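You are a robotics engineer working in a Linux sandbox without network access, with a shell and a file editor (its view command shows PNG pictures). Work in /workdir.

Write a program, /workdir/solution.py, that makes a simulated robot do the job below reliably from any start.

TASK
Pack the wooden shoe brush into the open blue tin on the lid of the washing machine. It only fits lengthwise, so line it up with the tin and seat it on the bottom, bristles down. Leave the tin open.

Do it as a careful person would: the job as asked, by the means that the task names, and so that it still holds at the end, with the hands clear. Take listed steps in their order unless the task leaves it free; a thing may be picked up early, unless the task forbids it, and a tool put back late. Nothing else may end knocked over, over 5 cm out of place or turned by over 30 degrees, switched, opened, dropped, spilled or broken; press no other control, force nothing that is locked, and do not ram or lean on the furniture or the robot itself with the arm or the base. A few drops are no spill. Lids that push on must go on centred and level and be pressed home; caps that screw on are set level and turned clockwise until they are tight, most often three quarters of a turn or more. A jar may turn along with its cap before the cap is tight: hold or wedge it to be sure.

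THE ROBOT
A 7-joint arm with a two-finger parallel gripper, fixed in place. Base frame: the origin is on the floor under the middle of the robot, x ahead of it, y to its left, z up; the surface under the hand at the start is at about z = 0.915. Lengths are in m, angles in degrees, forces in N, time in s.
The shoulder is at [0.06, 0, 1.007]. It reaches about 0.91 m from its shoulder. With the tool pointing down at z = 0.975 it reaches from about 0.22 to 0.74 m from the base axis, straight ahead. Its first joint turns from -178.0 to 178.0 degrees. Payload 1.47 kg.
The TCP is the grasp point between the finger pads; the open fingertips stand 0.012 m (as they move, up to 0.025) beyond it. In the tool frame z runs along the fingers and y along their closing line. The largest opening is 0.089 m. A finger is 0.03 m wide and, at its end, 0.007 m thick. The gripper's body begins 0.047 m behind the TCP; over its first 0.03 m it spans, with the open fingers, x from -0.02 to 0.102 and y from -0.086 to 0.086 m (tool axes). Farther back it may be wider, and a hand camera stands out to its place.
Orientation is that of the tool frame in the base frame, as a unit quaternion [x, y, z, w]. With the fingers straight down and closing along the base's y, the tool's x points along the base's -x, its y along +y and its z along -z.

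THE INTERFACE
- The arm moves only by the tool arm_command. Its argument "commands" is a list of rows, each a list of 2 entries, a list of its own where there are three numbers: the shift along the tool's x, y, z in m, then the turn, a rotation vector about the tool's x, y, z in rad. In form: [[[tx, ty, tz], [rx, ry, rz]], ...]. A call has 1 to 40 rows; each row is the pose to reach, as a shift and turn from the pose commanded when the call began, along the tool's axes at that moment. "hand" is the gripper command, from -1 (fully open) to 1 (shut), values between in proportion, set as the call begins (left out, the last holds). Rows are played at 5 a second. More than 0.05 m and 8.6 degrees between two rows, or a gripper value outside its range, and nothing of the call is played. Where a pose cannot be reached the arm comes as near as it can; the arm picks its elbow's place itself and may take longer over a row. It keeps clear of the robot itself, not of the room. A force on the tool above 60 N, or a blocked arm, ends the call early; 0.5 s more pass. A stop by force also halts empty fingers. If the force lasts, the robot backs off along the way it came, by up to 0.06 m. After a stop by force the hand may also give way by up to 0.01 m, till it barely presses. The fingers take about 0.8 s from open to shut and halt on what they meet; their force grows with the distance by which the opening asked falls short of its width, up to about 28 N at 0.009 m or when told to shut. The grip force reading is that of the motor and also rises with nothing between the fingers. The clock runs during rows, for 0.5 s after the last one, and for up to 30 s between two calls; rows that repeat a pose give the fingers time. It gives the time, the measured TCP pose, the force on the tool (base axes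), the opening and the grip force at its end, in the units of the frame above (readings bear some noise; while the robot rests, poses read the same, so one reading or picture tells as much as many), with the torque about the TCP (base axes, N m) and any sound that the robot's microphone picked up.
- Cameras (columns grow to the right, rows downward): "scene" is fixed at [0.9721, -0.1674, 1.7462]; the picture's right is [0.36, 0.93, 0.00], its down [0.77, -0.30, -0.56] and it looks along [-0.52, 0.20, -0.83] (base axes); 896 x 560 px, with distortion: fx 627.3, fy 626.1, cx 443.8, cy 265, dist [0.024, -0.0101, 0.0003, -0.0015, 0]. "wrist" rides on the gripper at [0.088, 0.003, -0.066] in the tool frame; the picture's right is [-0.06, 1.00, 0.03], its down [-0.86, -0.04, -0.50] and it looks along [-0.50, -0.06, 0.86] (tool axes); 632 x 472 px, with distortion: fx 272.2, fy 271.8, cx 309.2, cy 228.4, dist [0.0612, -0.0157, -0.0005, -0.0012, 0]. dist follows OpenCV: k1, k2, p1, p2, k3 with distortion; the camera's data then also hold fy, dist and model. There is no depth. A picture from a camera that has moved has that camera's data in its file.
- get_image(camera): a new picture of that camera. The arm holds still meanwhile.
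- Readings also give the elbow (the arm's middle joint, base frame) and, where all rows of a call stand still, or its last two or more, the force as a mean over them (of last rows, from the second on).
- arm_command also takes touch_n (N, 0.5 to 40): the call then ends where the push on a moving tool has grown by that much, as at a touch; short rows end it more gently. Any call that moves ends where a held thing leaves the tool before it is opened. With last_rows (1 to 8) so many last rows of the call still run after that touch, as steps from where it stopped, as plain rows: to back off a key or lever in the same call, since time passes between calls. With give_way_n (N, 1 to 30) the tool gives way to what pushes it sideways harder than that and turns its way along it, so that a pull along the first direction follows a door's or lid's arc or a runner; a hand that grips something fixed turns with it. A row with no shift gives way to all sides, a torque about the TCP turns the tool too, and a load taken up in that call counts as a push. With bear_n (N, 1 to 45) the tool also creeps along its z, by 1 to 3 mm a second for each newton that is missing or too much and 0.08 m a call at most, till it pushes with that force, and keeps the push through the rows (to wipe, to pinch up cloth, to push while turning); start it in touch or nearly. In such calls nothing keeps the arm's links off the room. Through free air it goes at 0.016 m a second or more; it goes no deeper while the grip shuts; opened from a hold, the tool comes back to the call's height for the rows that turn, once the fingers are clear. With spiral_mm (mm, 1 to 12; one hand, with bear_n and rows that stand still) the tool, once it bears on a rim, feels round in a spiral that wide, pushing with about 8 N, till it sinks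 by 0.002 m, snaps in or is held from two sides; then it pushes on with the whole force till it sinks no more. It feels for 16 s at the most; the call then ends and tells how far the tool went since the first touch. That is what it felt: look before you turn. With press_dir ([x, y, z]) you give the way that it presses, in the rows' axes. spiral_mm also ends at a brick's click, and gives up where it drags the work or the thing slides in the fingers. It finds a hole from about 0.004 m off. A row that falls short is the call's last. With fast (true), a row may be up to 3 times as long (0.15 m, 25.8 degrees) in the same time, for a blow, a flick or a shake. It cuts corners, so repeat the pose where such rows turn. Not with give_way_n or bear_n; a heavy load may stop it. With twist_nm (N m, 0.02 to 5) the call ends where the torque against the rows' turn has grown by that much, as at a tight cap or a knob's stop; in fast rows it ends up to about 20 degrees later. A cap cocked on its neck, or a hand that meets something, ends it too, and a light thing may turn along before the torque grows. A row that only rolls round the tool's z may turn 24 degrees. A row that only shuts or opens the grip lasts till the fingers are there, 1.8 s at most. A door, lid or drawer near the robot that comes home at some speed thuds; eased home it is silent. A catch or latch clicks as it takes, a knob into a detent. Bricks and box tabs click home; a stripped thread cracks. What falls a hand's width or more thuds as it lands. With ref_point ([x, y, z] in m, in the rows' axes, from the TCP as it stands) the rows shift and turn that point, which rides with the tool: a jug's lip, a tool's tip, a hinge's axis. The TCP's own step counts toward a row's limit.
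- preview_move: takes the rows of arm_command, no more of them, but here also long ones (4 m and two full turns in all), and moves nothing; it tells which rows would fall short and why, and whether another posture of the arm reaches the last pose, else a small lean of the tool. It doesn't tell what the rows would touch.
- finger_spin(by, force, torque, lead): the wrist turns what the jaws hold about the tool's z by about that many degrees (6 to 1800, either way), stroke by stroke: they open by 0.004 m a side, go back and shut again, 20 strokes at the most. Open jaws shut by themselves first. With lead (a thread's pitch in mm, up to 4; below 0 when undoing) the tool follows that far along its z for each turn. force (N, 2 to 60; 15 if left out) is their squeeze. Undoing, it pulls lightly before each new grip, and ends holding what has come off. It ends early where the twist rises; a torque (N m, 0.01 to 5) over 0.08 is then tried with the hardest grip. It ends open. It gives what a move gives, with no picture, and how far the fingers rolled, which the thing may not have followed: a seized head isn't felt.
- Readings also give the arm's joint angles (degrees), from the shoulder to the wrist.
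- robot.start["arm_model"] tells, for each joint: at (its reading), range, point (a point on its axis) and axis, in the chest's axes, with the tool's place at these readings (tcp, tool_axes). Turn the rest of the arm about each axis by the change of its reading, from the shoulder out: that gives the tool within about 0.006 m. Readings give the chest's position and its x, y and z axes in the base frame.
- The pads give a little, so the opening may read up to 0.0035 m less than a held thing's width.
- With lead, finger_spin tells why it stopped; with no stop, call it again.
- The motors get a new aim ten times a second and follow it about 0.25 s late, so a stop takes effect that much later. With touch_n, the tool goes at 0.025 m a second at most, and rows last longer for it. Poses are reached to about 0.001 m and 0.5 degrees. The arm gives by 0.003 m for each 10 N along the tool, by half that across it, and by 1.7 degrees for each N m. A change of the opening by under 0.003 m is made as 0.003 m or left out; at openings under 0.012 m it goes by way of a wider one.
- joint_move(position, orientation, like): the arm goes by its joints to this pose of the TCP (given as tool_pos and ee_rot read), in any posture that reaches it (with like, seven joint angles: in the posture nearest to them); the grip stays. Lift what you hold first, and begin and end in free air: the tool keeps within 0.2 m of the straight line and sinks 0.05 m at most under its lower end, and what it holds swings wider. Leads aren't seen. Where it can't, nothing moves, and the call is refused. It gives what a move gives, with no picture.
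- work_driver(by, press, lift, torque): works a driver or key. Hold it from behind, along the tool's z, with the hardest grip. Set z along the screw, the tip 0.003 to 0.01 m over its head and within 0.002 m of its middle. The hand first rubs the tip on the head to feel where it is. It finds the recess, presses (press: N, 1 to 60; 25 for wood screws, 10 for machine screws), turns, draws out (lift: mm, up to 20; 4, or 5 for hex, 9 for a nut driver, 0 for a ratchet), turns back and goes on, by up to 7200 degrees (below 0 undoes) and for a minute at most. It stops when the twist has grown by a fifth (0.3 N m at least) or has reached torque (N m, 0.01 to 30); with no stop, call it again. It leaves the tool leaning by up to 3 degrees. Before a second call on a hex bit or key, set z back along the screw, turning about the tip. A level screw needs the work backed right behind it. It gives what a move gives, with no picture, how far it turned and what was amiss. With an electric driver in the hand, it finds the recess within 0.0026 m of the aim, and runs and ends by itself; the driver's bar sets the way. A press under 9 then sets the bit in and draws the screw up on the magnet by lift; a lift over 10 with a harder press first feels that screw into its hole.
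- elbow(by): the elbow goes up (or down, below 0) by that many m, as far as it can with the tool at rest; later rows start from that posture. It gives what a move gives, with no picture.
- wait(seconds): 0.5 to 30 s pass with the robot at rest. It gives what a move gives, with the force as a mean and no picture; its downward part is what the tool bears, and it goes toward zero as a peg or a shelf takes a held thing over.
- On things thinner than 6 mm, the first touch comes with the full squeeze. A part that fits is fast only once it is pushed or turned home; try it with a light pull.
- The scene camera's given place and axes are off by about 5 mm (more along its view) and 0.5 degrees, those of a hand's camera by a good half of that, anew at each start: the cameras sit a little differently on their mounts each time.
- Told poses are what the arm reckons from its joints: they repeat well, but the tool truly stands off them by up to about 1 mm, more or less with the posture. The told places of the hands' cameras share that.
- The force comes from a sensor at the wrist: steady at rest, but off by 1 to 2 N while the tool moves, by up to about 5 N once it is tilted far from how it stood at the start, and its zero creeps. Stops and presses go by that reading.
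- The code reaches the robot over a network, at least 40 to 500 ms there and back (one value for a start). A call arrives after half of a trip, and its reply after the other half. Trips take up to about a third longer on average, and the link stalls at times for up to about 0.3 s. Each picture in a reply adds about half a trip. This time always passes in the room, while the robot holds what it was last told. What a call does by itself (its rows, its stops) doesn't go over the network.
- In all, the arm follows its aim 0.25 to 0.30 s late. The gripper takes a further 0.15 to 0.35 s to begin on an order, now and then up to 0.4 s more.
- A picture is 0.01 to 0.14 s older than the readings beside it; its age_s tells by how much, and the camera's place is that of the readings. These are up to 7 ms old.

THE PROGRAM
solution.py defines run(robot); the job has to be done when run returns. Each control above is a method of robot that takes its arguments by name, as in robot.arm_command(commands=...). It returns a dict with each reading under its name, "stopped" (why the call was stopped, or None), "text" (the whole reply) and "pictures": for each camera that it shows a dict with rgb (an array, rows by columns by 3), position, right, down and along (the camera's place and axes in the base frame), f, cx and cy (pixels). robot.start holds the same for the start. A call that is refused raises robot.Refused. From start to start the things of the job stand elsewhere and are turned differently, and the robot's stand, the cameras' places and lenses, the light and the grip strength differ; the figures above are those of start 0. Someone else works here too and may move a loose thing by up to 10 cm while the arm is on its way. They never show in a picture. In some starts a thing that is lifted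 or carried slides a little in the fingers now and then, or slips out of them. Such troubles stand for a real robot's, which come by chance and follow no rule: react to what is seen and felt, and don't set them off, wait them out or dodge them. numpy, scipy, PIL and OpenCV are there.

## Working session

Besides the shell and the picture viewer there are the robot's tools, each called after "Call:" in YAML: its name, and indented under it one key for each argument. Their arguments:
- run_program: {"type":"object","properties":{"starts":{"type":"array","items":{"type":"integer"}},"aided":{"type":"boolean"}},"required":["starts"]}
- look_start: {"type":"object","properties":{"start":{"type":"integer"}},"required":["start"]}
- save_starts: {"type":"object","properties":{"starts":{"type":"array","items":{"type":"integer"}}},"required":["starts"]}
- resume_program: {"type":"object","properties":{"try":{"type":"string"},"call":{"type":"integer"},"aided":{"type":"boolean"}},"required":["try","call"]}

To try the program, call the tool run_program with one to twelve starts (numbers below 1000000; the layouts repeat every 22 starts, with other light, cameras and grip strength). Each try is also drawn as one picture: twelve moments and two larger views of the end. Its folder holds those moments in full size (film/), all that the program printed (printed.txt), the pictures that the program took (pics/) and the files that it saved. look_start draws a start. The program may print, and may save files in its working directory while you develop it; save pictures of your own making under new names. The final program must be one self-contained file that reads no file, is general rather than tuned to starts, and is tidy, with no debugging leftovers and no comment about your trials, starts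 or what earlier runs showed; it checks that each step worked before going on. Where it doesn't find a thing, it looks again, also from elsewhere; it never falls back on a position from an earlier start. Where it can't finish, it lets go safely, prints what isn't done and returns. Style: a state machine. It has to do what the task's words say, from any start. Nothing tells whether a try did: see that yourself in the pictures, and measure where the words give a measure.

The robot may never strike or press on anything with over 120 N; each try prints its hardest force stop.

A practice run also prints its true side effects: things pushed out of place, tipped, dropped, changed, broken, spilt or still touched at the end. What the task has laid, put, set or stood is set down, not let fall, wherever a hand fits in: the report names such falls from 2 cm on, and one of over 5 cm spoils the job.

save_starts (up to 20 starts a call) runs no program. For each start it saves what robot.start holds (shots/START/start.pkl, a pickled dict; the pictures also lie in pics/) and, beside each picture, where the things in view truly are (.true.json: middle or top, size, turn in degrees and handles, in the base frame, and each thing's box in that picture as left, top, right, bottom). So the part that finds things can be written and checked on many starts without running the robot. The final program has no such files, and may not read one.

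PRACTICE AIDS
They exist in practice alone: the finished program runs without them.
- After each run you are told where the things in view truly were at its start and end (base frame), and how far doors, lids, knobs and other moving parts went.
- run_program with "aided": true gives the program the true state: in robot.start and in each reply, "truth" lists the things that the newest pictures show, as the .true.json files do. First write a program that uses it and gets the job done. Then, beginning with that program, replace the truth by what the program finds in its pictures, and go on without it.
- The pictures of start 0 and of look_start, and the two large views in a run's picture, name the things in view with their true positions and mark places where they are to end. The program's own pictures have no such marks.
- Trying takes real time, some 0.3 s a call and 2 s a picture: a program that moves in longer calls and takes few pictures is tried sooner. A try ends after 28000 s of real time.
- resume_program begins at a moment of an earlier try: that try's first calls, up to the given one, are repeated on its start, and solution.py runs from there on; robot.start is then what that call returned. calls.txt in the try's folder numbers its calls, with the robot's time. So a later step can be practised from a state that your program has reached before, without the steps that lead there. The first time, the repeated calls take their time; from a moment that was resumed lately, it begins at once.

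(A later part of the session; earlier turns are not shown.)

Call:
run_program:
  starts: [5002,5003,5004,5005,5006,5007,5008,5009,5010,5011,5012,5013]

```text
start 5002: the program ran to its end; ended at 59 s after 31 calls; force stops 0; side effects: none; picture: runs/030_start5002/film.png
truly, at the start (base frame, m): shoe brush middle [0.804, -0.022, 0.957], turned -180.0 degrees; laces tin top [0.516, 0.036, 0.939], turned -38.0 degrees; lint bin lid middle [0.215, -0.489, 1.203], turned to -0.0 degrees (shut 0.0, open 88.0); dryer sheet middle [0.515, -0.461, 1.427], its own corners [[0.453, -0.52, 1.427], [0.583, -0.513, 1.427], [0.578, -0.403, 1.427], [0.448, -0.41, 1.427]], 100% lying open; laces tin lid middle [0.554, 0.084, 1.043], turned to 110.0 degrees (shut 0.0, open 110.0); laces tin middle [0.516, 0.036, 0.967], turned -38.0 degrees; laundry pod middle [0.636, -0.444, 1.436], turned 9.0 degrees; washer lid middle [0.703, -0.093, 0.931], turned to -0.0 degrees (shut 0.0, open 100.0)
truly, at the end (base frame, m): shoe brush middle [0.518, 0.039, 0.961], turned 141.0 degrees; laces tin top [0.516, 0.035, 0.939], turned -38.0 degrees; laces tin lid middle [0.554, 0.084, 1.043], turned to 110.0 degrees (shut 0.0, open 110.0); laces tin middle [0.516, 0.035, 0.967], turned -38.0 degrees; washer lid middle [0.703, -0.093, 0.931], turned to -0.0 degrees (shut 0.0, open 100.0); open polish tin middle [0.795, -0.116, 0.944], turned -1.0 degrees
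truly, parts that move: lint bin lid turns from 0 (shut) to 88 (open) degrees: -0 at the start, -0 to -0 on the way, -0 at the end; laces tin lid turns from 0 (shut) to 110 (open) degrees: 110 at the start, 110 to 110 on the way, 110 at the end; washer lid turns from 0 (shut) to 100 (open) degrees: -0 at the start, -0 to -0 on the way, -0 at the end; washer cycle dial turns from 0 (shut) to 275 (open) degrees: 0 at the start, 0 to 0 on the way, 0 at the end
Done: the brush lies in the open tin, bristles down.

start 5003: the program ran to its end; ended at 60 s after 38 calls; force stops 0; side effects: none; picture: runs/030_start5003/film.png
truly, at the start (base frame, m): shoe brush middle [0.515, -0.053, 0.951], turned 117.0 degrees; laces tin top [0.572, -0.228, 0.933], turned -44.0 degrees; laces tin lid middle [0.615, -0.183, 1.038], turned to 110.0 degrees (shut 0.0, open 110.0); laces tin middle [0.572, -0.228, 0.961], turned -44.0 degrees; washer lid middle [0.708, -0.136, 0.925], turned to -0.0 degrees (shut 0.0, open 100.0); open polish tin middle [0.703, -0.235, 0.938], turned -2.0 degrees
truly, at the end (base frame, m): shoe brush middle [0.575, -0.226, 0.955], turned 137.0 degrees; laces tin top [0.572, -0.229, 0.933], turned -44.0 degrees; laces tin lid middle [0.614, -0.184, 1.038], turned to 110.0 degrees (shut 0.0, open 110.0); laces tin middle [0.572, -0.229, 0.961], turned -44.0 degrees; open polish tin middle [0.703, -0.235, 0.938], turned -2.0 degrees; washer lid middle [0.708, -0.136, 0.925], turned to -0.0 degrees (shut 0.0, open 100.0)
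truly, parts that move: laces tin lid turns from 0 (shut) to 110 (open) degrees: 110 at the start, 110 to 110 on the way, 110 at the end; washer lid turns from 0 (shut) to 100 (open) degrees: -0 at the start, -0 to -0 on the way, -0 at the end; washer load size knob turns from 0 (shut) to 120 (open) degrees: 60 at the start, 60 to 60 on the way, 60 at the end; washer cycle dial turns from 0 (shut) to 275 (open) degrees: 0 at the start, 0 to 0 on the way, 0 at the end; washer temperature knob turns from 0 (shut) to 120 (open) degrees: 0 at the start, 0 to 0 on the way, 0 at the end
Done: the brush lies in the open tin, bristles down.

start 5004: the program ran to its end; ended at 91 s after 50 calls; force stops 0; side effects: none; picture: runs/030_start5004/film.png
truly, at the start (base frame, m): shoe brush middle [0.619, -0.037, 0.946], turned 133.0 degrees
truly, at the end (base frame, m): shoe brush middle [0.613, -0.235, 0.95], turned 107.0 degrees; laces tin top [0.617, -0.235, 0.928], turned 107.0 degrees; laces tin lid middle [0.558, -0.253, 1.033], turned to 110.0 degrees (shut 0.0, open 110.0); laces tin middle [0.617, -0.235, 0.956], turned 107.0 degrees; washer lid middle [0.694, -0.055, 0.92], turned to -0.0 degrees (shut 0.0, open 100.0); open polish tin middle [0.825, -0.148, 0.933], turned 3.0 degrees; lint bin lid middle [0.238, -0.488, 1.192], turned to -0.0 degrees (shut 0.0, open 88.0)
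truly, parts that move: laces tin lid turns from 0 (shut) to 110 (open) degrees: 110 at the start, 110 to 110 on the way, 110 at the end; washer lid turns from 0 (shut) to 100 (open) degrees: -0 at the start, -0 to -0 on the way, -0 at the end; lint bin lid turns from 0 (shut) to 88 (open) degrees: -0 at the start, -0 to -0 on the way, -0 at the end
Done: the brush lies in the open tin, bristles down.

start 5005: the program ran to its end; ended at 357 s after 210 calls; force stops 0; side effects: none; picture: runs/030_start5005/film.png
truly, at the start (base frame, m): shoe brush middle [0.741, 0.078, 0.944], turned -141.0 degrees; laces tin lid middle [0.487, -0.148, 1.031], turned to 110.0 degrees (shut 0.0, open 110.0)
truly, at the end (base frame, m): shoe brush middle [0.486, -0.206, 0.948], turned 178.0 degrees; laces tin top [0.485, -0.21, 0.926], turned -2.0 degrees; laces tin lid middle [0.487, -0.148, 1.031], turned to 110.0 degrees (shut 0.0, open 110.0); laces tin middle [0.485, -0.21, 0.954], turned -2.0 degrees; open polish tin middle [0.62, -0.219, 0.931], turned 0.0 degrees; washer lid middle [0.644, -0.118, 0.919], turned to -0.0 degrees (shut 0.0, open 100.0); lint bin lid middle [0.163, -0.522, 1.19], turned to -0.0 degrees (shut 0.0, open 88.0)
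truly, parts that move: laces tin lid turns from 0 (shut) to 110 (open) degrees: 110 at the start, 110 to 110 on the way, 110 at the end; washer lid turns from 0 (shut) to 100 (open) degrees: -0 at the start, -0 to -0 on the way, -0 at the end; lint bin lid turns from 0 (shut) to 88 (open) degrees: -0 at the start, -0 to -0 on the way, -0 at the end; washer temperature knob turns from 0 (shut) to 120 (open) degrees: 0 at the start, 0 to 0 on the way, 0 at the end; washer load size knob turns from 0 (shut) to 120 (open) degrees: 60 at the start, 60 to 60 on the way, 60 at the end; washer cycle dial turns from 0 (shut) to 275 (open) degrees: 0 at the start, 0 to 0 on the way, 0 at the end; washer start button slides from 0 (shut) to 4 (open) mm: -0 at the start, -0 to -0 on the way, -0 at the end
Done: the brush lies in the open tin, bristles down.

start 5006: the program ran to its end; ended at 59 s after 38 calls; force stops 0; side effects: none; picture: runs/030_start5006/film.png
truly, at the start (base frame, m): shoe brush middle [0.698, 0.164, 0.945], turned -151.0 degrees; laces tin lid middle [0.623, -0.04, 1.032], turned to 110.0 degrees (shut 0.0, open 110.0); laces tin middle [0.579, -0.084, 0.955], turned -45.0 degrees
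truly, at the end (base frame, m): shoe brush middle [0.581, -0.081, 0.949], turned 135.0 degrees; laces tin top [0.579, -0.084, 0.927], turned -45.0 degrees; laces tin lid middle [0.623, -0.04, 1.032], turned to 110.0 degrees (shut 0.0, open 110.0); laces tin middle [0.579, -0.084, 0.955], turned -45.0 degrees; washer lid middle [0.702, 0.003, 0.92], turned to -0.0 degrees (shut 0.0, open 100.0); open polish tin middle [0.816, -0.161, 0.933], turned 7.0 degrees
truly, parts that move: laces tin lid turns from 0 (shut) to 110 (open) degrees: 110 at the start, 110 to 110 on the way, 110 at the end; washer lid turns from 0 (shut) to 100 (open) degrees: -0 at the start, -0 to -0 on the way, -0 at the end; lint bin lid turns from 0 (shut) to 88 (open) degrees: -0 at the start, -0 to -0 on the way, -0 at the end
Done: the brush lies in the open tin, bristles down.

start 5007: the program ran to its end; ended at 104 s after 50 calls; force stops 0; side effects: none; picture: runs/030_start5007/film.png
truly, at the start (base frame, m): shoe brush middle [0.896, -0.113, 0.94], turned -12.0 degrees; laces tin lid middle [0.575, -0.25, 1.027], turned to 110.0 degrees (shut 0.0, open 110.0)
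truly, at the end (base frame, m): shoe brush middle [0.526, -0.282, 0.944], turned -57.0 degrees; laces tin top [0.523, -0.285, 0.922], turned -57.0 degrees; laces tin lid middle [0.575, -0.251, 1.027], turned to 110.0 degrees (shut 0.0, open 110.0); laces tin middle [0.523, -0.285, 0.95], turned -57.0 degrees; open polish tin middle [0.735, -0.2, 0.927], turned -3.0 degrees; washer lid middle [0.696, -0.098, 0.915], turned to -0.0 degrees (shut 0.0, open 100.0)
truly, parts that move: laces tin lid turns from 0 (shut) to 110 (open) degrees: 110 at the start, 110 to 110 on the way, 110 at the end; washer lid turns from 0 (shut) to 100 (open) degrees: -0 at the start, -0 to -0 on the way, -0 at the end; lint bin lid turns from 0 (shut) to 88 (open) degrees: -0 at the start, -0 to -0 on the way, -0 at the end; washer cycle dial turns from 0 (shut) to 275 (open) degrees: 0 at the start, 0 to 0 on the way, 0 at the end; washer load size knob turns from 0 (shut) to 120 (open) degrees: 60 at the start, 60 to 60 on the way, 60 at the end; washer start button slides from 0 (shut) to 4 (open) mm: -0 at the start, -0 to -0 on the way, -0 at the end; washer temperature knob turns from 0 (shut) to 120 (open) degrees: 0 at the start, 0 to 0 on the way, 0 at the end
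Done: the brush lies in the open tin, bristles down.

start 5008: the program ran to its end; ended at 115 s after 73 calls; force stops 0; side effects: none; picture: runs/030_start5008/film.png
truly, at the start (base frame, m): shoe brush middle [0.822, 0.012, 0.944], turned -74.0 degrees; laces tin top [0.672, -0.008, 0.926], turned 175.0 degrees; laces tin lid middle [0.666, -0.07, 1.03], turned to 110.0 degrees (shut 0.0, open 110.0); lint bin lid middle [0.2, -0.488, 1.19], turned to -0.0 degrees (shut 0.0, open 88.0); laces tin middle [0.672, -0.008, 0.954], turned 175.0 degrees; washer lid middle [0.72, -0.135, 0.918], turned to -0.0 degrees (shut 0.0, open 100.0)
truly, at the end (base frame, m): shoe brush middle [0.672, -0.012, 0.948], turned -5.0 degrees; laces tin top [0.672, -0.008, 0.926], turned 175.0 degrees; laces tin lid middle [0.666, -0.07, 1.03], turned to 110.0 degrees (shut 0.0, open 110.0); laces tin middle [0.672, -0.008, 0.954], turned 175.0 degrees; washer lid middle [0.72, -0.135, 0.918], turned to -0.0 degrees (shut 0.0, open 100.0); open polish tin middle [0.816, -0.112, 0.931], turned -6.0 degrees
truly, parts that move: laces tin lid turns from 0 (shut) to 110 (open) degrees: 110 at the start, 110 to 110 on the way, 110 at the end; lint bin lid turns from 0 (shut) to 88 (open) degrees: -0 at the start, -0 to -0 on the way, -0 at the end; washer lid turns from 0 (shut) to 100 (open) degrees: -0 at the start, -0 to -0 on the way, -0 at the end; washer cycle dial turns from 0 (shut) to 275 (open) degrees: 0 at the start, 0 to 0 on the way, 0 at the end; washer load size knob turns from 0 (shut) to 120 (open) degrees: 60 at the start, 60 to 60 on the way, 60 at the end; washer start button slides from 0 (shut) to 4 (open) mm: -0 at the start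, -0 to -0 on the way, -0 at the end
Done: the brush lies in the open tin, bristles down.

start 5009: the program ran to its end; ended at 86 s after 49 calls; force stops 0; side effects: none; picture: runs/030_start5009/film.png
truly, at the start (base frame, m): shoe brush middle [0.87, -0.123, 0.95], turned 41.0 degrees; laces tin top [0.515, 0.113, 0.932], turned 118.0 degrees; laces tin lid middle [0.46, 0.084, 1.037], turned to 110.0 degrees (shut 0.0, open 110.0); dryer sheet middle [0.505, -0.45, 1.42], its own corners [[0.441, -0.507, 1.42], [0.571, -0.503, 1.42], [0.568, -0.393, 1.42], [0.438, -0.397, 1.42]], 100% lying open; laces tin middle [0.515, 0.113, 0.96], turned 118.0 degrees
truly, at the end (base frame, m): shoe brush middle [0.512, 0.111, 0.954], turned -62.0 degrees; laces tin top [0.515, 0.113, 0.932], turned 118.0 degrees; laces tin lid middle [0.46, 0.084, 1.037], turned to 110.0 degrees (shut 0.0, open 110.0); laces tin middle [0.515, 0.113, 0.96], turned 118.0 degrees; washer lid middle [0.701, -0.086, 0.925], turned to -0.0 degrees (shut 0.0, open 100.0)
truly, parts that move: laces tin lid turns from 0 (shut) to 110 (open) degrees: 110 at the start, 110 to 110 on the way, 110 at the end; washer lid turns from 0 (shut) to 100 (open) degrees: -0 at the start, -0 to -0 on the way, -0 at the end; washer cycle dial turns from 0 (shut) to 275 (open) degrees: 0 at the start, 0 to 0 on the way, 0 at the end; washer load size knob turns from 0 (shut) to 120 (open) degrees: 60 at the start, 60 to 60 on the way, 60 at the end; washer temperature knob turns from 0 (shut) to 120 (open) degrees: 0 at the start, 0 to 0 on the way, 0 at the end; washer start button slides from 0 (shut) to 4 (open) mm: -0 at the start, -0 to -0 on the way, -0 at the end
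Done: the brush lies in the open tin, bristles down.

start 5010: the program ran to its end; ended at 53 s after 32 calls; force stops 0; side effects: none; picture: runs/030_start5010/film.png
truly, at the start (base frame, m): shoe brush middle [0.732, 0.06, 0.951], turned 76.0 degrees; laces tin top [0.589, -0.194, 0.933], turned 174.0 degrees; laces tin lid middle [0.582, -0.256, 1.038], turned to 110.0 degrees (shut 0.0, open 110.0); laces tin middle [0.589, -0.194, 0.961], turned 174.0 degrees; lint bin lid middle [0.165, -0.523, 1.198], turned to -0.0 degrees (shut 0.0, open 88.0); washer lid middle [0.646, -0.119, 0.926], turned to -0.0 degrees (shut 0.0, open 100.0)
truly, at the end (base frame, m): shoe brush middle [0.588, -0.198, 0.955], turned -6.0 degrees; laces tin top [0.589, -0.194, 0.933], turned 174.0 degrees; laces tin lid middle [0.582, -0.256, 1.038], turned to 110.0 degrees (shut 0.0, open 110.0); laces tin middle [0.589, -0.194, 0.961], turned 174.0 degrees; washer lid middle [0.646, -0.119, 0.926], turned to -0.0 degrees (shut 0.0, open 100.0); open polish tin middle [0.825, -0.219, 0.938], turned 0.0 degrees; washer cycle dial middle [0.952, -0.14, 1.011], turned to 0.0 degrees (shut 0.0, open 275.0)
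truly, parts that move: laces tin lid turns from 0 (shut) to 110 (open) degrees: 110 at the start, 110 to 110 on the way, 110 at the end; lint bin lid turns from 0 (shut) to 88 (open) degrees: -0 at the start, -0 to -0 on the way, -0 at the end; washer lid turns from 0 (shut) to 100 (open) degrees: -0 at the start, -0 to -0 on the way, -0 at the end; washer load size knob turns from 0 (shut) to 120 (open) degrees: 60 at the start, 60 to 60 on the way, 60 at the end; washer temperature knob turns from 0 (shut) to 120 (open) degrees: 0 at the start, 0 to 0 on the way, 0 at the end; washer cycle dial turns from 0 (shut) to 275 (open) degrees: 0 at the start, 0 to 0 on the way, 0 at the end; washer start button slides from 0 (shut) to 4 (open) mm: -0 at the start, -0 to -0 on the way, -0 at the end
Done: the brush lies in the open tin, bristles down.

start 5011: the program ran to its end; ended at 71 s after 41 calls; force stops 0; side effects: none; picture: runs/030_start5011/film.png
truly, at the start (base frame, m): shoe brush middle [0.837, 0.054, 0.955], turned -52.0 degrees; laces tin top [0.517, 0.075, 0.937], turned 179.0 degrees; laces tin lid middle [0.516, 0.013, 1.042], turned to 110.0 degrees (shut 0.0, open 110.0); laces tin middle [0.517, 0.075, 0.965], turned 179.0 degrees; washer lid middle [0.683, -0.111, 0.93], turned to -0.0 degrees (shut 0.0, open 100.0); open polish tin middle [0.779, -0.076, 0.942], turned -4.0 degrees
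truly, at the end (base frame, m): shoe brush middle [0.517, 0.071, 0.959], turned 0.0 degrees; laces tin top [0.517, 0.075, 0.937], turned 179.0 degrees; laces tin lid middle [0.516, 0.013, 1.042], turned to 110.0 degrees (shut 0.0, open 110.0); laces tin middle [0.517, 0.075, 0.965], turned 179.0 degrees; washer lid middle [0.683, -0.111, 0.93], turned to -0.0 degrees (shut 0.0, open 100.0); open polish tin middle [0.779, -0.076, 0.942], turned -4.0 degrees
truly, parts that move: laces tin lid turns from 0 (shut) to 110 (open) degrees: 110 at the start, 110 to 110 on the way, 110 at the end; washer lid turns from 0 (shut) to 100 (open) degrees: -0 at the start, -0 to -0 on the way, -0 at the end; washer load size knob turns from 0 (shut) to 120 (open) degrees: 60 at the start, 60 to 60 on the way, 60 at the end; washer temperature knob turns from 0 (shut) to 120 (open) degrees: 0 at the start, 0 to 0 on the way, 0 at the end; washer cycle dial turns from 0 (shut) to 275 (open) degrees: 0 at the start, 0 to 0 on the way, 0 at the end; washer start button slides from 0 (shut) to 4 (open) mm: -0 at the start, -0 to -0 on the way, -0 at the end
Done: the brush lies in the open tin, bristles down.

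start 5012: the program ran to its end; ended at 93 s after 59 calls; force stops 0; side effects: none; picture: runs/030_start5012/film.png
truly, at the start (base frame, m): shoe brush middle [0.899, 0.036, 0.956], turned -47.0 degrees
truly, at the end (base frame, m): shoe brush middle [0.602, -0.149, 0.96], turned -14.0 degrees; laces tin top [0.603, -0.145, 0.938], turned 165.0 degrees; laces tin lid middle [0.588, -0.205, 1.043], turned to 110.0 degrees (shut 0.0, open 110.0); laces tin middle [0.603, -0.145, 0.966], turned 165.0 degrees; washer lid middle [0.693, -0.102, 0.931], turned to -0.0 degrees (shut 0.0, open 100.0); open polish tin middle [0.788, -0.082, 0.943], turned -4.0 degrees
truly, parts that move: laces tin lid turns from 0 (shut) to 110 (open) degrees: 110 at the start, 110 to 110 on the way, 110 at the end; washer lid turns from 0 (shut) to 100 (open) degrees: -0 at the start, -0 to -0 on the way, -0 at the end; washer load size knob turns from 0 (shut) to 120 (open) degrees: 60 at the start, 60 to 60 on the way, 60 at the end; washer temperature knob turns from 0 (shut) to 120 (open) degrees: 0 at the start, 0 to 0 on the way, 0 at the end; washer cycle dial turns from 0 (shut) to 275 (open) degrees: 0 at the start, 0 to 0 on the way, 0 at the end; washer start button slides from 0 (shut) to 4 (open) mm: -0 at the start, -0 to -0 on the way, -0 at the end
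Done: the brush lies in the open tin, bristles down.

start 5013: the program ran to its end; ended at 121 s after 65 calls; force stops 0; side effects: none; picture: runs/030_start5013/film.png
truly, at the start (base frame, m): shoe brush middle [0.698, 0.003, 0.956], turned -88.0 degrees; laces tin top [0.438, -0.029, 0.938], turned 173.0 degrees; laces tin lid middle [0.431, -0.091, 1.043], turned to 110.0 degrees (shut 0.0, open 110.0); laces tin middle [0.438, -0.029, 0.966], turned 173.0 degrees; washer lid middle [0.641, -0.04, 0.931], turned to -0.0 degrees (shut 0.0, open 100.0)
truly, at the end (base frame, m): shoe brush middle [0.438, -0.033, 0.96], turned 172.0 degrees; laces tin top [0.439, -0.029, 0.938], turned 173.0 degrees; laces tin lid middle [0.431, -0.091, 1.043], turned to 110.0 degrees (shut 0.0, open 110.0); laces tin middle [0.439, -0.029, 0.966], turned 173.0 degrees; washer lid middle [0.641, -0.04, 0.931], turned to -0.0 degrees (shut 0.0, open 100.0)
truly, parts that move: laces tin lid turns from 0 (shut) to 110 (open) degrees: 110 at the start, 110 to 110 on the way, 110 at the end; washer lid turns from 0 (shut) to 100 (open) degrees: -0 at the start, -0 to -0 on the way, -0 at the end; lint bin lid turns from 0 (shut) to 88 (open) degrees: -0 at the start, -0 to -0 on the way, -0 at the end; washer cycle dial turns from 0 (shut) to 275 (open) degrees: 0 at the start, 0 to 0 on the way, 0 at the end; washer start button slides from 0 (shut) to 4 (open) mm: -0 at the start, -0 to -0 on the way, -0 at the end
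Done: the brush lies in the open tin, bristles down.
```

```bash
cd /workdir; md5sum solution.py; wc -l solution.py; ls runs | tail -15; ls runs/030_start5005; cat runs/030_start5005/printed.txt | head -50; cat runs/030_start5005/calls.txt | head -230
```

```text
4fbd81d3639b1d09fc973d4cf4614db0  solution.py
1416 solution.py
029_start159
029_start160
029_start161
030_start5002
030_start5003
030_start5004
030_start5005
030_start5006
030_start5007
030_start5008
030_start5009
030_start5010
030_start5011
030_start5012
030_start5013
calls.txt
film
film.png
pics
printed.txt
solution.py
Done: the brush lies in the open tin, bristles down.
1 1.1 s arm_command
2 1.3 s get_image
3 2.0 s get_image
4 5.8 s joint_move
5 8.4 s arm_command
6 8.6 s get_image
7 10.4 s arm_command
8 10.7 s get_image
9 14.1 s arm_command
10 14.3 s get_image
11 17.0 s arm_command
12 18.1 s arm_command
13 18.4 s get_image
14 22.3 s arm_command
15 22.5 s get_image
16 25.2 s arm_command
17 26.9 s arm_command
18 27.1 s get_image
19 30.9 s arm_command
20 32.0 s arm_command
21 34.8 s arm_command
22 37.5 s arm_command
23 39.6 s arm_command
24 39.9 s get_image
25 41.8 s arm_command
26 42.0 s get_image
27 44.9 s arm_command
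28 45.1 s get_image
29 48.0 s arm_command
30 48.2 s get_image
31 51.3 s arm_command
32 52.4 s arm_command
33 52.6 s get_image
34 56.8 s arm_command
35 57.0 s get_image
36 59.8 s arm_command
37 61.6 s arm_command
38 61.8 s get_image
39 62.6 s arm_command
40 65.3 s arm_command
41 68.2 s arm_command
42 70.4 s arm_command
43 72.5 s arm_command
44 72.7 s get_image
45 74.6 s arm_command
46 74.9 s get_image
47 77.8 s arm_command
48 78.0 s get_image
49 81.4 s arm_command
50 83.3 s arm_command
51 83.5 s get_image
52 87.4 s arm_command
53 87.7 s get_image
54 90.5 s arm_command
55 92.2 s arm_command
56 93.5 s arm_command
57 96.2 s arm_command
58 98.8 s arm_command
59 101.1 s arm_command
60 103.3 s arm_command
61 103.5 s get_image
62 105.5 s arm_command
63 105.7 s get_image
64 108.7 s arm_command
65 108.9 s get_image
66 111.7 s arm_command
67 112.9 s arm_command
68 113.1 s get_image
69 117.0 s arm_command
70 117.2 s get_image
71 119.6 s arm_command
72 121.3 s arm_command
73 121.5 s get_image
74 125.0 s arm_command
75 125.2 s get_image
76 130.3 s arm_command
77 131.4 s arm_command
78 133.1 s arm_command
79 135.9 s arm_command
80 137.8 s arm_command
81 140.4 s arm_command
82 142.3 s arm_command
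83 144.1 s arm_command
84 144.3 s get_image
85 147.6 s arm_command
86 149.6 s arm_command
87 149.8 s get_image
88 153.7 s arm_command
89 154.0 s get_image
90 156.8 s arm_command
91 158.4 s arm_command
92 159.6 s arm_command
93 162.3 s arm_command
94 165.0 s arm_command
95 166.8 s arm_command
96 168.9 s arm_command
97 169.2 s get_image
98 171.1 s arm_command
99 171.3 s get_image
100 174.3 s arm_command
101 174.5 s get_image
102 177.3 s arm_command
103 178.4 s arm_command
104 178.6 s get_image
105 182.8 s arm_command
106 183.0 s get_image
107 185.8 s arm_command
108 187.6 s arm_command
109 187.8 s get_image
110 191.0 s arm_command
111 192.3 s arm_command
112 193.2 s arm_command
113 195.7 s arm_command
114 197.9 s arm_command
115 198.1 s get_image
116 200.1 s arm_command
117 200.3 s get_image
118 202.8 s arm_command
119 203.0 s get_image
120 206.2 s arm_command
121 207.4 s arm_command
122 207.6 s get_image
123 208.9 s arm_command
124 210.1 s arm_command
125 210.3 s get_image
126 214.2 s arm_command
127 214.4 s get_image
128 217.2 s arm_command
129 219.0 s arm_command
130 219.2 s get_image
131 220.5 s arm_command
132 222.7 s arm_command
133 225.0 s arm_command
134 225.2 s get_image
135 230.7 s arm_command
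136 231.8 s arm_command
137 233.4 s arm_command
138 236.2 s arm_command
139 238.5 s arm_command
140 241.1 s arm_command
141 242.9 s arm_command
142 243.2 s get_image
143 245.8 s arm_command
144 247.0 s arm_command
145 247.2 s get_image
146 251.2 s arm_command
147 251.4 s get_image
148 254.0 s arm_command
149 255.8 s arm_command
150 257.0 s arm_command
151 259.7 s arm_command
152 262.4 s arm_command
153 264.3 s arm_command
154 266.4 s arm_command
155 266.6 s get_image
156 268.5 s arm_command
157 268.7 s get_image
158 271.9 s arm_command
159 272.1 s get_image
160 274.8 s arm_command
161 276.7 s arm_command
162 277.0 s get_image
163 280.9 s arm_command
164 281.2 s get_image
165 283.9 s arm_command
166 285.6 s arm_command
167 285.8 s get_image
168 288.2 s arm_command
169 290.2 s arm_command
170 292.3 s arm_command
171 292.6 s get_image
172 295.8 s arm_command
173 296.9 s arm_command
174 298.2 s arm_command
175 300.0 s arm_command
176 300.2 s get_image
177 301.0 s arm_command
178 303.4 s arm_command
179 305.3 s arm_command
180 306.4 s arm_command
181 308.2 s arm_command
182 310.3 s arm_command
183 310.6 s get_image
184 312.5 s arm_command
185 312.7 s get_image
186 315.1 s arm_command
187 315.3 s get_image
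188 317.9 s arm_command
189 319.2 s arm_command
190 320.4 s arm_command
191 320.6 s get_image
192 324.5 s arm_command
193 324.7 s get_image
194 327.4 s arm_command
195 329.2 s arm_command
196 329.4 s get_image
197 331.1 s arm_command
198 333.2 s arm_command
199 335.9 s arm_command
200 336.3 s get_image
201 337.6 s arm_command
202 344.9 s arm_command
203 346.0 s arm_command
204 346.3 s get_image
205 348.0 s arm_command
206 352.2 s arm_command
207 352.4 s get_image
208 354.5 s arm_command
209 356.2 s arm_command
210 356.4 s get_image
```

View /workdir/runs/030_start5005/film.png

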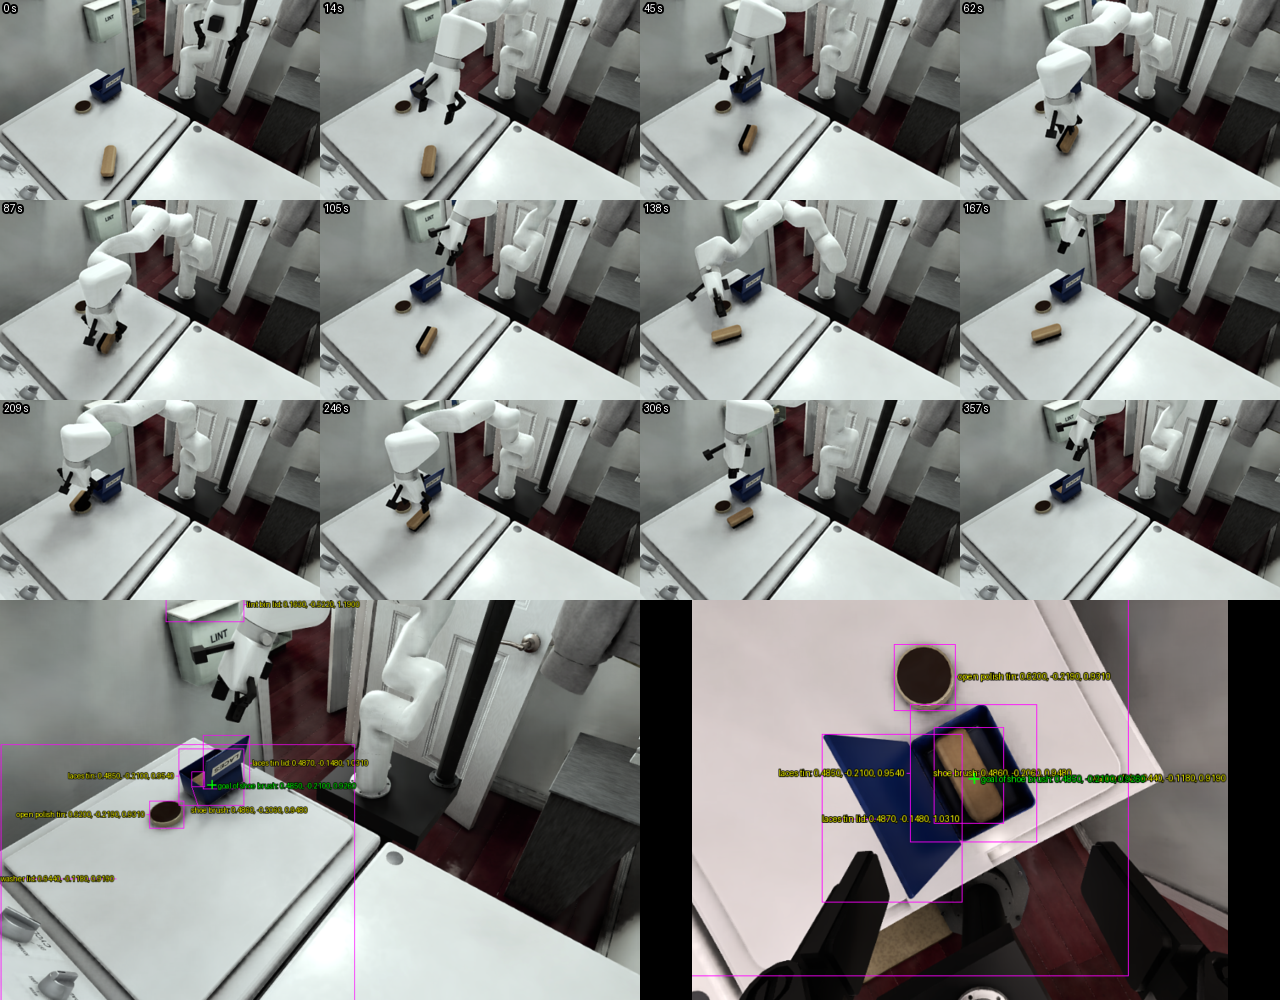

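```bash
cd /workdir; cat src/e_job.py
```

```text
# ---------------------------------------------------------------- the robot

class Arm:
    def __init__(self, robot):
        self.robot = robot
        self.reading = robot.start
        self.camera_offset = np.zeros(3)
        self.calibrated = False

    @property
    def pose(self):
        pose = shift(*self.reading["tool_pos"])
        pose[:3, :3] = Rotation.from_quat(self.reading["ee_rot"]).as_matrix()
        return pose

    @property
    def opening(self):
        return self.reading["grip_width"]

    def calibrate_camera(self):
        """Finds where the hand camera truly sits from how it sees the open fingers."""
        spread = dict(x=0.003, y=0.003, z=0.003, roll=0.3, pitch=0.3, yaw=0.3)
        views = [self.picture()]
        seen = refine(Fingertips(self.pose, self.opening), views, spread, (35, 20, 10, 5, 3, 3))
        if support(seen, views) > 0.6:
            self.camera_offset, self.calibrated = -(inverse(self.pose) @ seen.pose)[:3, 3], True

    def picture(self, camera="wrist"):
        picture = self.robot.get_image(camera=camera)["pictures"][camera]
        return View(picture, self.pose[:3, :3] @ self.camera_offset) if camera == "wrist" else View(picture)

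    def look(self):
        """What the hand camera sees past the fingers."""
        return self.picture().without(self.pose @ hand_boxes(self.opening)[:6])

    def unfold(self, tool):
        """Goes to a pose with the elbow straight up and the last joint in the middle of its range."""
        self.reading = self.robot.joint_move(position=tool[:3, 3].tolist(),
                                             orientation=Rotation.from_matrix(tool[:3, :3]).as_quat().tolist(),
                                             like=[float(heading(tool[:3, 3] - SHOULDER)), 0, 0, 90, 0, 70, 0])

    def move(self, stops, step, angle_step, **options):
        """Moves through the stops, by so much in each row. Tells whether it got to the last one."""
        tools = line([self.pose, *stops], step, angle_step)
        for first in range(0, len(tools), 40):
            rows = [[move[:3, 3].tolist(), np.radians(rotation_vector(move)).tolist()]
                    for move in inverse(self.pose) @ tools[first:first + 40]]
            self.reading = self.robot.arm_command(commands=rows, **options)
            if self.reading["stopped"]:
                return False
        return near(self.pose, tools[-1], 0.006, 3)

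    def set_opening(self, opening):
        hand = float(np.clip(1 - 2 * opening / FULL_OPENING, -1, 1))
        self.reading = self.robot.arm_command(commands=[[[0, 0, 0], [0, 0, 0]]] * 2, hand=hand)


# ---------------------------------------------------------------- the job

class Job:
    """A state machine: each state is a method that does one step, checks it and returns the next state."""

    MOST_VISITS = 30
    NUDGES = (0.0, 0.0, 0.002, -0.002, 0.004, -0.004)

    def __init__(self, robot):
        self.robot = robot
        self.arm = Arm(robot)
        self.surface = 0.925
        self.console = 0.9
        self.free_space = FreeSpace()
        self.tin = None
        self.brush = None  # where it lies
        self.tumbled = False  # whether it lies in, on or against the tin
        self.held = None  # the brush in the tool frame, while it is gripped
        self.askew = False  # whether the fingers have caught it across its edges
        self.target = None
        self.grasp_opening = FULL_OPENING
        self.path = None
        self.rim_touches = 0

    def run(self):
        state, visits, setbacks = self.prepare, Counter(), Counter()
        while state:
            visits[state] += 1
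            if visits[state] > self.MOST_VISITS:
                return self.give_up(f"the step '{state.__name__}' keeps failing")
            try:
                state = state()
            except Slipped:
                state = self.recover
            except (Trouble, self.robot.Refused) as trouble:
                setbacks[state] += 1
                if setbacks[state] > 2:
                    return self.give_up(trouble)
                state = self.recover

    # ---- states

    def prepare(self):
        self.arm.set_opening(FULL_OPENING)
        scene = self.arm.picture("scene")
        self.tin, self.brush = detect_tin(scene, self.surface), detect_brush(scene, self.surface)
        if self.tin:
            self.free_space.add(scene, self.tin.pose[:3, 3])
        self.arm.calibrate_camera()
        for side in (0.0, 0.15, -0.15):
            with suppress(self.robot.Refused):
                self.arm.unfold(self.home(side))
                return self.find_tin
        raise Trouble("the arm does not unfold")

    def find_tin(self):
        """Measures the tin, and with it the height of the surface, from two sides."""
        baseline = 0.15 if self.held else 0.07
        for sighting in self.sightings(self.tin, detect_tin):
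            self.tin, place = sighting, sighting.pose[:2, 3]
            views = [self.look_down_on(place + (0, side)) for side in (-baseline, baseline)]
            guesses = filter(None, [sighting, *(detect_tin(view, self.surface) for view in views)])
            self.tin = best_fit(guesses, views, dict(x=0.02, y=0.02, z=0.01, yaw=10, scale=0.003, lid_angle=5))
            if self.tin and norm(self.tin.pose[:2, 3] - place) > 0.06:
                return self.find_tin
            if self.tin:
                self.surface = self.tin.pose[2, 3]
                return self.carry if self.held else self.find_brush
        raise Trouble("the tin is nowhere to be seen")

    def find_brush(self):
        """Looks down on the brush. Where none is seen lying free, it may have tumbled at the tin."""
        for sighting in self.sightings(self.brush, detect_brush):
            place = sighting.middle()
            view = self.look_down_on(place[:2])
            self.brush = detect_brush(view, self.surface)
            if self.tin.surrounds(self.brush.middle()) if self.brush else self.tin.surrounds(place, 0.12):
                break
            if self.brush and norm((self.brush.middle() - place)[:2]) > 0.09:
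                return self.find_brush
            if self.brush:
                self.console = max(self.console, apply(self.brush.pose, self.brush.vertices())[:, 0].max() + 0.02)
                self.tumbled = self.tin.surrounds(self.brush.middle(), 0.06)
                return self.inspect if self.tumbled or likeness(self.brush, [view]) < 0.75 else self.approach
        return self.survey

    def inspect(self):
        """Looks from three sides at a brush that may not be lying flat."""
        views = [self.look_down_on(self.brush.middle()[:2], slant) for slant in (0, -20, 20)]
        self.brush = fit_propped(self.brush, views)
        return self.survey if self.tumbled and likeness(self.brush, views) < 0.7 else self.approach

    def survey(self):
        """Looks at the tin from all sides for a brush that lies in it, on it or against it."""
        place = self.tin.pose[:2, 3]
        views = [self.look_down_on(place + farther * unit(place), slant)
                 for farther, slant in ((0, 0), (-0.03, -32), (-0.12, 0), (-0.03, 32), (0.13, 0))]
        self.tin = best_fit([self.tin], views, dict(x=0.01, y=0.01, z=0.001, yaw=4))
        if not self.tin:
            return self.find_tin
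        self.brush, self.tumbled = detect_tumbled(views, self.tin), True
        if not self.brush:
            raise Trouble("the brush is nowhere to be seen")
        return self.verify if self.is_packed(self.brush, roughly=True) else self.approach

    def approach(self):
        self.untwist()
        plan = plan_grasp(self.brush, self.tin, self.room())
        if not plan:
            return self.drag
        self.brush, self.target, self.grasp_opening = plan
        if self.grasp_opening < self.arm.opening - 0.003:
            self.arm.set_opening(self.grasp_opening)
        self.travel(self.target @ shift(z=-STANDOFF))
        self.arm.set_opening(self.grasp_opening)
        seen = self.see_brush_again()
        if not seen:
            return self.find_brush
        still_there = near(seen.pose, self.brush.pose, 0.006, 4)
        self.target = seen.pose @ inverse(self.brush.pose) @ self.target
        self.brush = seen
        return self.grasp if still_there else self.approach

    def drag(self):
        """Slides a brush that cannot be grasped under the fingertips to where it can."""
        tool, slide = plan_drag(self.brush, self.tin, Room(self.surface, self.console, [self.tin]), self.free_space)
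        self.arm.set_opening(0)
        self.travel(shift(z=CARRY_HEIGHT) @ tool)
        if not self.glide([shift(z=-0.012) @ tool], 0.002, touch_n=2) and near(self.arm.pose, tool, 0.012, 3):
            self.glide([slide @ self.arm.pose], 0.002, bear_n=3, press_dir=(-self.arm.pose[2, :3]).tolist())
            self.brush = replace(self.brush, pose=slide @ self.brush.pose)
        self.glide([raised(self.arm.pose, STANDOFF)], 0.008)
        return self.find_brush

    def grasp(self):
        self.glide([self.target], 0.004, touch_n=4)
        seen = self.see_brush_again()
        if seen and near(seen.pose, self.brush.pose, 0.005, 6) and near(self.arm.pose, self.target, 0.004, 3):
            self.arm.set_opening(0)
            if NARROWEST_HOLD < self.arm.opening < self.grasp_opening - 0.002:
                self.held, self.brush = replace(seen, pose=inverse(self.arm.pose) @ seen.pose), None
                self.askew = abs(self.held.pose[1, 1]) < 0.99 and self.arm.opening > BRUSH_WIDTH + 0.001
                return self.lift
            self.arm.set_opening(self.grasp_opening)
        self.glide([self.target @ shift(z=-STANDOFF)], 0.01)
        self.brush = seen or self.brush
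        return self.find_brush

    def lift(self):
        """Lifts the brush clear of the surface or the tin. Should the tin come along, both are put back."""
        start = self.arm.pose
        self.glide([raised(start, 0.02 if self.tumbled else CARRY_HEIGHT)], 0.008)
        if self.tin.surrounds(self.carried().middle(), 0.03) and self.has_tin_followed(start):
            self.glide([start], 0.002, touch_n=4)
            self.let_go(self.grasp_opening)
            self.glide([start @ shift(z=-STANDOFF)], 0.005)
            return self.survey
        rise = self.tin.rim + 0.025 - self.height_of(self.carried())
        if rise > 0 and self.tin.surrounds(self.carried().middle(), 0.015):
            self.glide([raised(self.arm.pose, rise)], 0.008)
        self.tumbled = False
        return self.carry if self.measure_grip(self.arm.look()) else self.park

    def carry(self):
        self.path = packing_path(self.tin, inverse(self.held.pose))
        if self.path is None or self.held.lying or self.askew:
            return self.park
        self.travel(self.path[0])
        return self.align

    def park(self):
        """Sets the brush down on a free spot within easy reach, rolled toward its bristles, to take it anew."""
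        can_tip = is_handy(inverse(self.held.pose)) and not self.askew
        rolls = {0: [], 90: [-1], -90: [1], 180: [1, -1]}[self.held.lying] if can_tip else []
        choices = ((spot, roll) for roll in [TIPPING_ROLL * way for way in rolls] + [0]
                   for spot in parking_spots(self.held, roll, self.arm.pose, self.tin, self.room(), self.free_space))
        spot, roll = next(choices, (None, None))
        if spot is None:
            raise Trouble("there is no free spot for the brush")
        self.travel(raised(spot @ stance(self.held, roll), CARRY_HEIGHT))
        self.measure_grip(self.arm.look())
        self.glide(shift(z=[0.015, -0.012]) @ within_reach(spot @ stance(self.held, roll)), 0.002, touch_n=3)
        if roll:
            self.let_go(self.arm.opening + 0.003)
            self.glide([shift(*self.arm.pose[:2, 2] * -0.035) @ self.arm.pose], 0.003)
            self.brush = replace(self.brush.framings()[0], pose=spot)
        else:
            self.let_go(0.066)
        self.glide([within_reach(self.arm.pose @ shift(z=-STANDOFF))], 0.01)
        return self.find_brush

    def align(self):
        """Sees the brush and the tin in one picture, and lines them up."""
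        view = self.arm.look()
        self.measure_grip(view)
        self.tin = best_fit([self.tin], [view.without(self.carried().boxes())], dict(x=0.01, y=0.01, z=0.0005, yaw=4))
        if not self.tin:
            return self.find_tin
        self.path = packing_path(self.tin, inverse(self.held.pose))
        in_line = self.path is not None and near(self.arm.pose, self.path[0], 0.005, 3)
        return self.insert if in_line else self.carry

    def insert(self):
        """Lowers the brush until it touches. Where that is the rim, it tries again a little farther along."""
        nudge = self.NUDGES[self.rim_touches % len(self.NUDGES)]
        self.path = shift(*self.tin.pose[:3, 0] * nudge) @ self.path
        self.glide(self.path[:1], 0.002)
        self.glide(self.path[1:], 0.0025, touch_n=3)
        view = self.arm.look()
        near_wall = min(self.tin.boxes()[:2], key=lambda wall: norm(wall[:3, 3] - view.position))
        self.measure_grip(view.without([near_wall]))
        if self.is_packed(self.carried(), roughly=True):
            return self.release
        self.rim_touches += 1
        self.back_out_of_tin()
        return self.align

    def release(self):
        self.let_go(self.arm.opening + 0.005)
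        self.back_out_of_tin()
        return self.verify

    def verify(self):
        views = [self.arm.look(), self.look_down_on(self.tin.pose[:2, 3])]
        self.tin = best_fit([self.tin], views, dict(x=0.01, y=0.01, z=0.001, yaw=4, lid_angle=3))
        if not self.tin:
            return self.find_tin
        x, y, _ = apply(self.brush.pose, 0.025 * UP)
        flat = shift(x, y, self.surface + self.tin.floor) @ turn(z=heading(self.brush.pose[:3, 0]))
        seen = best_fit([replace(self.brush, pose=flat)], views, dict(x=0.005, y=0.01, z=0.005, roll=3, pitch=5, yaw=5))
        if seen and self.is_packed(seen):
            return self.finish
        return self.approach if self.tumbled else self.find_brush

    def recover(self):
        """Draws back from whatever went wrong and takes stock."""
        pose = self.arm.pose
        rise = np.clip(self.surface + 0.13 - pose[2, 3], 0.0, 0.08)
        self.glide([raised(pose, rise)], 0.005, touch_n=8)
        return self.find_tin

    def finish(self):
        print("Done: the brush lies in the open tin, bristles down.")

    def give_up(self, reason):
        if self.held and self.tin:
            with suppress(Trouble, self.robot.Refused):
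                self.park()
        with suppress(Trouble, self.robot.Refused):
            if self.held:
                self.glide([shift(z=-self.height_of(self.carried()) - 0.005) @ self.arm.pose], 0.003, touch_n=3)
                self.let_go(self.arm.opening + 0.006)
            self.travel(self.lookout(self.arm.pose[:2, 3]))
        print(f"Not done: the brush is not known to be seated in the tin, because {reason}.")

    # ---- moving

    def room(self):
        return Room(self.surface, self.console, (self.tin, self.brush))

    def home(self, side=0.0):
        return shift(z=0.06) @ self.lookout((0.5, side))

    def untwist(self):
        """Over many moves the elbow drifts sideways, while the plans count on it standing up."""
        if abs(self.arm.reading["joint angles"][2]) > 35:
            self.travel(self.home())
            with suppress(self.robot.Refused):
                self.arm.unfold(self.home())

    def glide(self, stops, step, angle_step=3, **options):
        arrived = self.arm.move(stops, step, angle_step, **options)
        if self.held and (not arrived or self.arm.opening < NARROWEST_HOLD):
            self.check_hold()
        return arrived

    def check_hold(self):
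        self.arm.set_opening(0)
        if self.arm.opening < NARROWEST_HOLD:
            self.brush, self.held = self.carried(), None
            raise Slipped()

    def travel(self, goal):
        hand = hand_boxes(self.arm.opening, self.held)
        for stop in plan_route(self.arm.pose, goal, self.room(), hand, self.risk()):
            if not near(self.arm.pose, stop, 0.001, 0.3) and not self.glide([stop], 0.018 if self.held else 0.03, 7):
                raise Trouble("the arm was held up on its way")

    def risk(self):
        """A weight for the places on a way: the brush is carried low, and well inside the edge of the surface."""
        if not self.held:
            return lambda points: np.ones(len(points))
        margin = self.free_space.margin(self.surface)
        return lambda points: 1 + 300 * (points[:, 2] - self.surface) ** 2 + 300 * np.maximum(0.07 - margin(points), 0)

    def back_out_of_tin(self):
        way_out = [tool for tool in self.path[::-1] if tool[2, 3] > self.arm.pose[2, 3] + 0.005]
        if way_out and not self.glide(way_out, 0.005):
            raise Trouble("the hand was held up in the tin")

    def let_go(self, opening):
        self.brush, self.held = self.carried(), None
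        self.arm.set_opening(opening)

    # ---- looking

    def lookout(self, place, slant=0):
        """A tool pose above all things, from which the camera looks down on a place, straight or from one side."""
        outward = np.array([place[0], max(place[1], -0.32)]) - SHOULDER[:2]
        height = 0.21 if self.held or slant else 0.17
        return (shift(*SHOULDER[:2], self.surface + 0.04) @ turn(z=heading(outward)) @ turn(x=slant)
                @ shift(np.clip(norm(outward) - 0.06, 0.38, 0.71), 0, height) @ turn(y=-30) @ FINGERS_DOWN)

    def look_down_on(self, place, slant=0):
        hand = hand_boxes(FULL_OPENING, self.held)
        while abs(slant) > 3 and self.room().clearance(self.lookout(place, slant)[None], hand) < 0.025:
            slant *= 0.8
        self.travel(self.lookout(place, slant))
        if not self.held and self.arm.opening < FULL_OPENING - 0.003:
            self.arm.set_opening(FULL_OPENING)
        if not self.held and not self.arm.calibrated:
            self.arm.calibrate_camera()
        view = self.arm.look()
        self.free_space.add(view, np.append(place, self.surface))
        return view

    def sightings(self, last_known, detect):
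        """Where a thing may be: where it last was, then wherever a camera shows it from here, above and all round."""
        if last_known:
            yield last_known
        here = self.arm.pose
        above = raised(here, max(self.surface + 0.21 - here[2, 3], 0))
        for stop in [here, above, *map(self.lookout, combinations((0.5, 0.8), (0.25, 0.0, -0.25)))]:
            self.travel(stop)
            views = self.arm.look(), self.arm.picture("scene")
            yield from filter(None, (detect(view, self.surface) for view in views))

    def see_brush_again(self):
        """Measures the brush anew from near by. Of a tumbled one too little may show for that."""
        view = self.arm.look()
        if self.tumbled:
            return None if is_gone(self.brush, view) else self.brush
        spread = dict(x=0.01, y=0.01, z=0.001, yaw=5, taper=0.003)
        return best_fit([self.brush], [view], spread, (25, 14, 9, 5, 3, 3), 0.25 if self.brush.lying else 0.36)

    def measure_grip(self, view):
        """Finds how the brush sits between the fingers, which as a rule turn it square to their faces."""
        along = unit(self.held.pose[:3, 0] * (1, 0, 1))
        middle = apply(self.held.pose, 0.03 * UP) * (1, 0, 1)
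        across = np.array([0, np.sign(self.held.pose[1, 1]), 0])
        square = frames(middle[None], along[None], across[None])[0] @ shift(z=-0.03)
        play = 6 if self.askew else 0.5
        spread = dict(x=0.005, y=0.001 * play, z=0.005, roll=play, pitch=3, yaw=play, taper=0.001)
        held = best_fit([replace(self.held, pose=self.arm.pose @ square)], [view], spread, (35, 20, 10, 5, 3, 3))
        if held:
            self.held = replace(held, pose=inverse(self.arm.pose) @ held.pose)
        else:
            self.check_hold()
        return held is not None

    def has_tin_followed(self, start):
        """Whether the tin has moved with the hand since the hand left this pose."""
        followed = replace(self.tin, pose=self.arm.pose @ inverse(start) @ self.tin.pose)
        view = self.arm.look().without(self.carried().boxes())
        seen = best_fit([self.tin, followed], [view], dict(x=0.005, y=0.005, roll=0.5, pitch=0.5, yaw=3))
        return seen is not None and seen.pose[2, 3] > self.surface + 0.01

    def carried(self):
        return replace(self.held, pose=self.arm.pose @ self.held.pose)

    def height_of(self, brush):
        return -extent(brush.boxes(), -UP).max() - self.surface

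    def is_packed(self, brush, roughly=False):
        """Whether the brush stands on its bristles on the bottom of the tin."""
        tilt, play = (22, 0.014) if roughly else (10, 0.009)
        upright = not brush.lying and angle_between(brush.pose[:3, 2], UP) < tilt
        on_bottom = brush.pose[2, 3] < self.surface + self.tin.floor + play
        return upright and on_bottom and self.tin.surrounds(brush.middle())


def run(robot):
    Job(robot).run()
```

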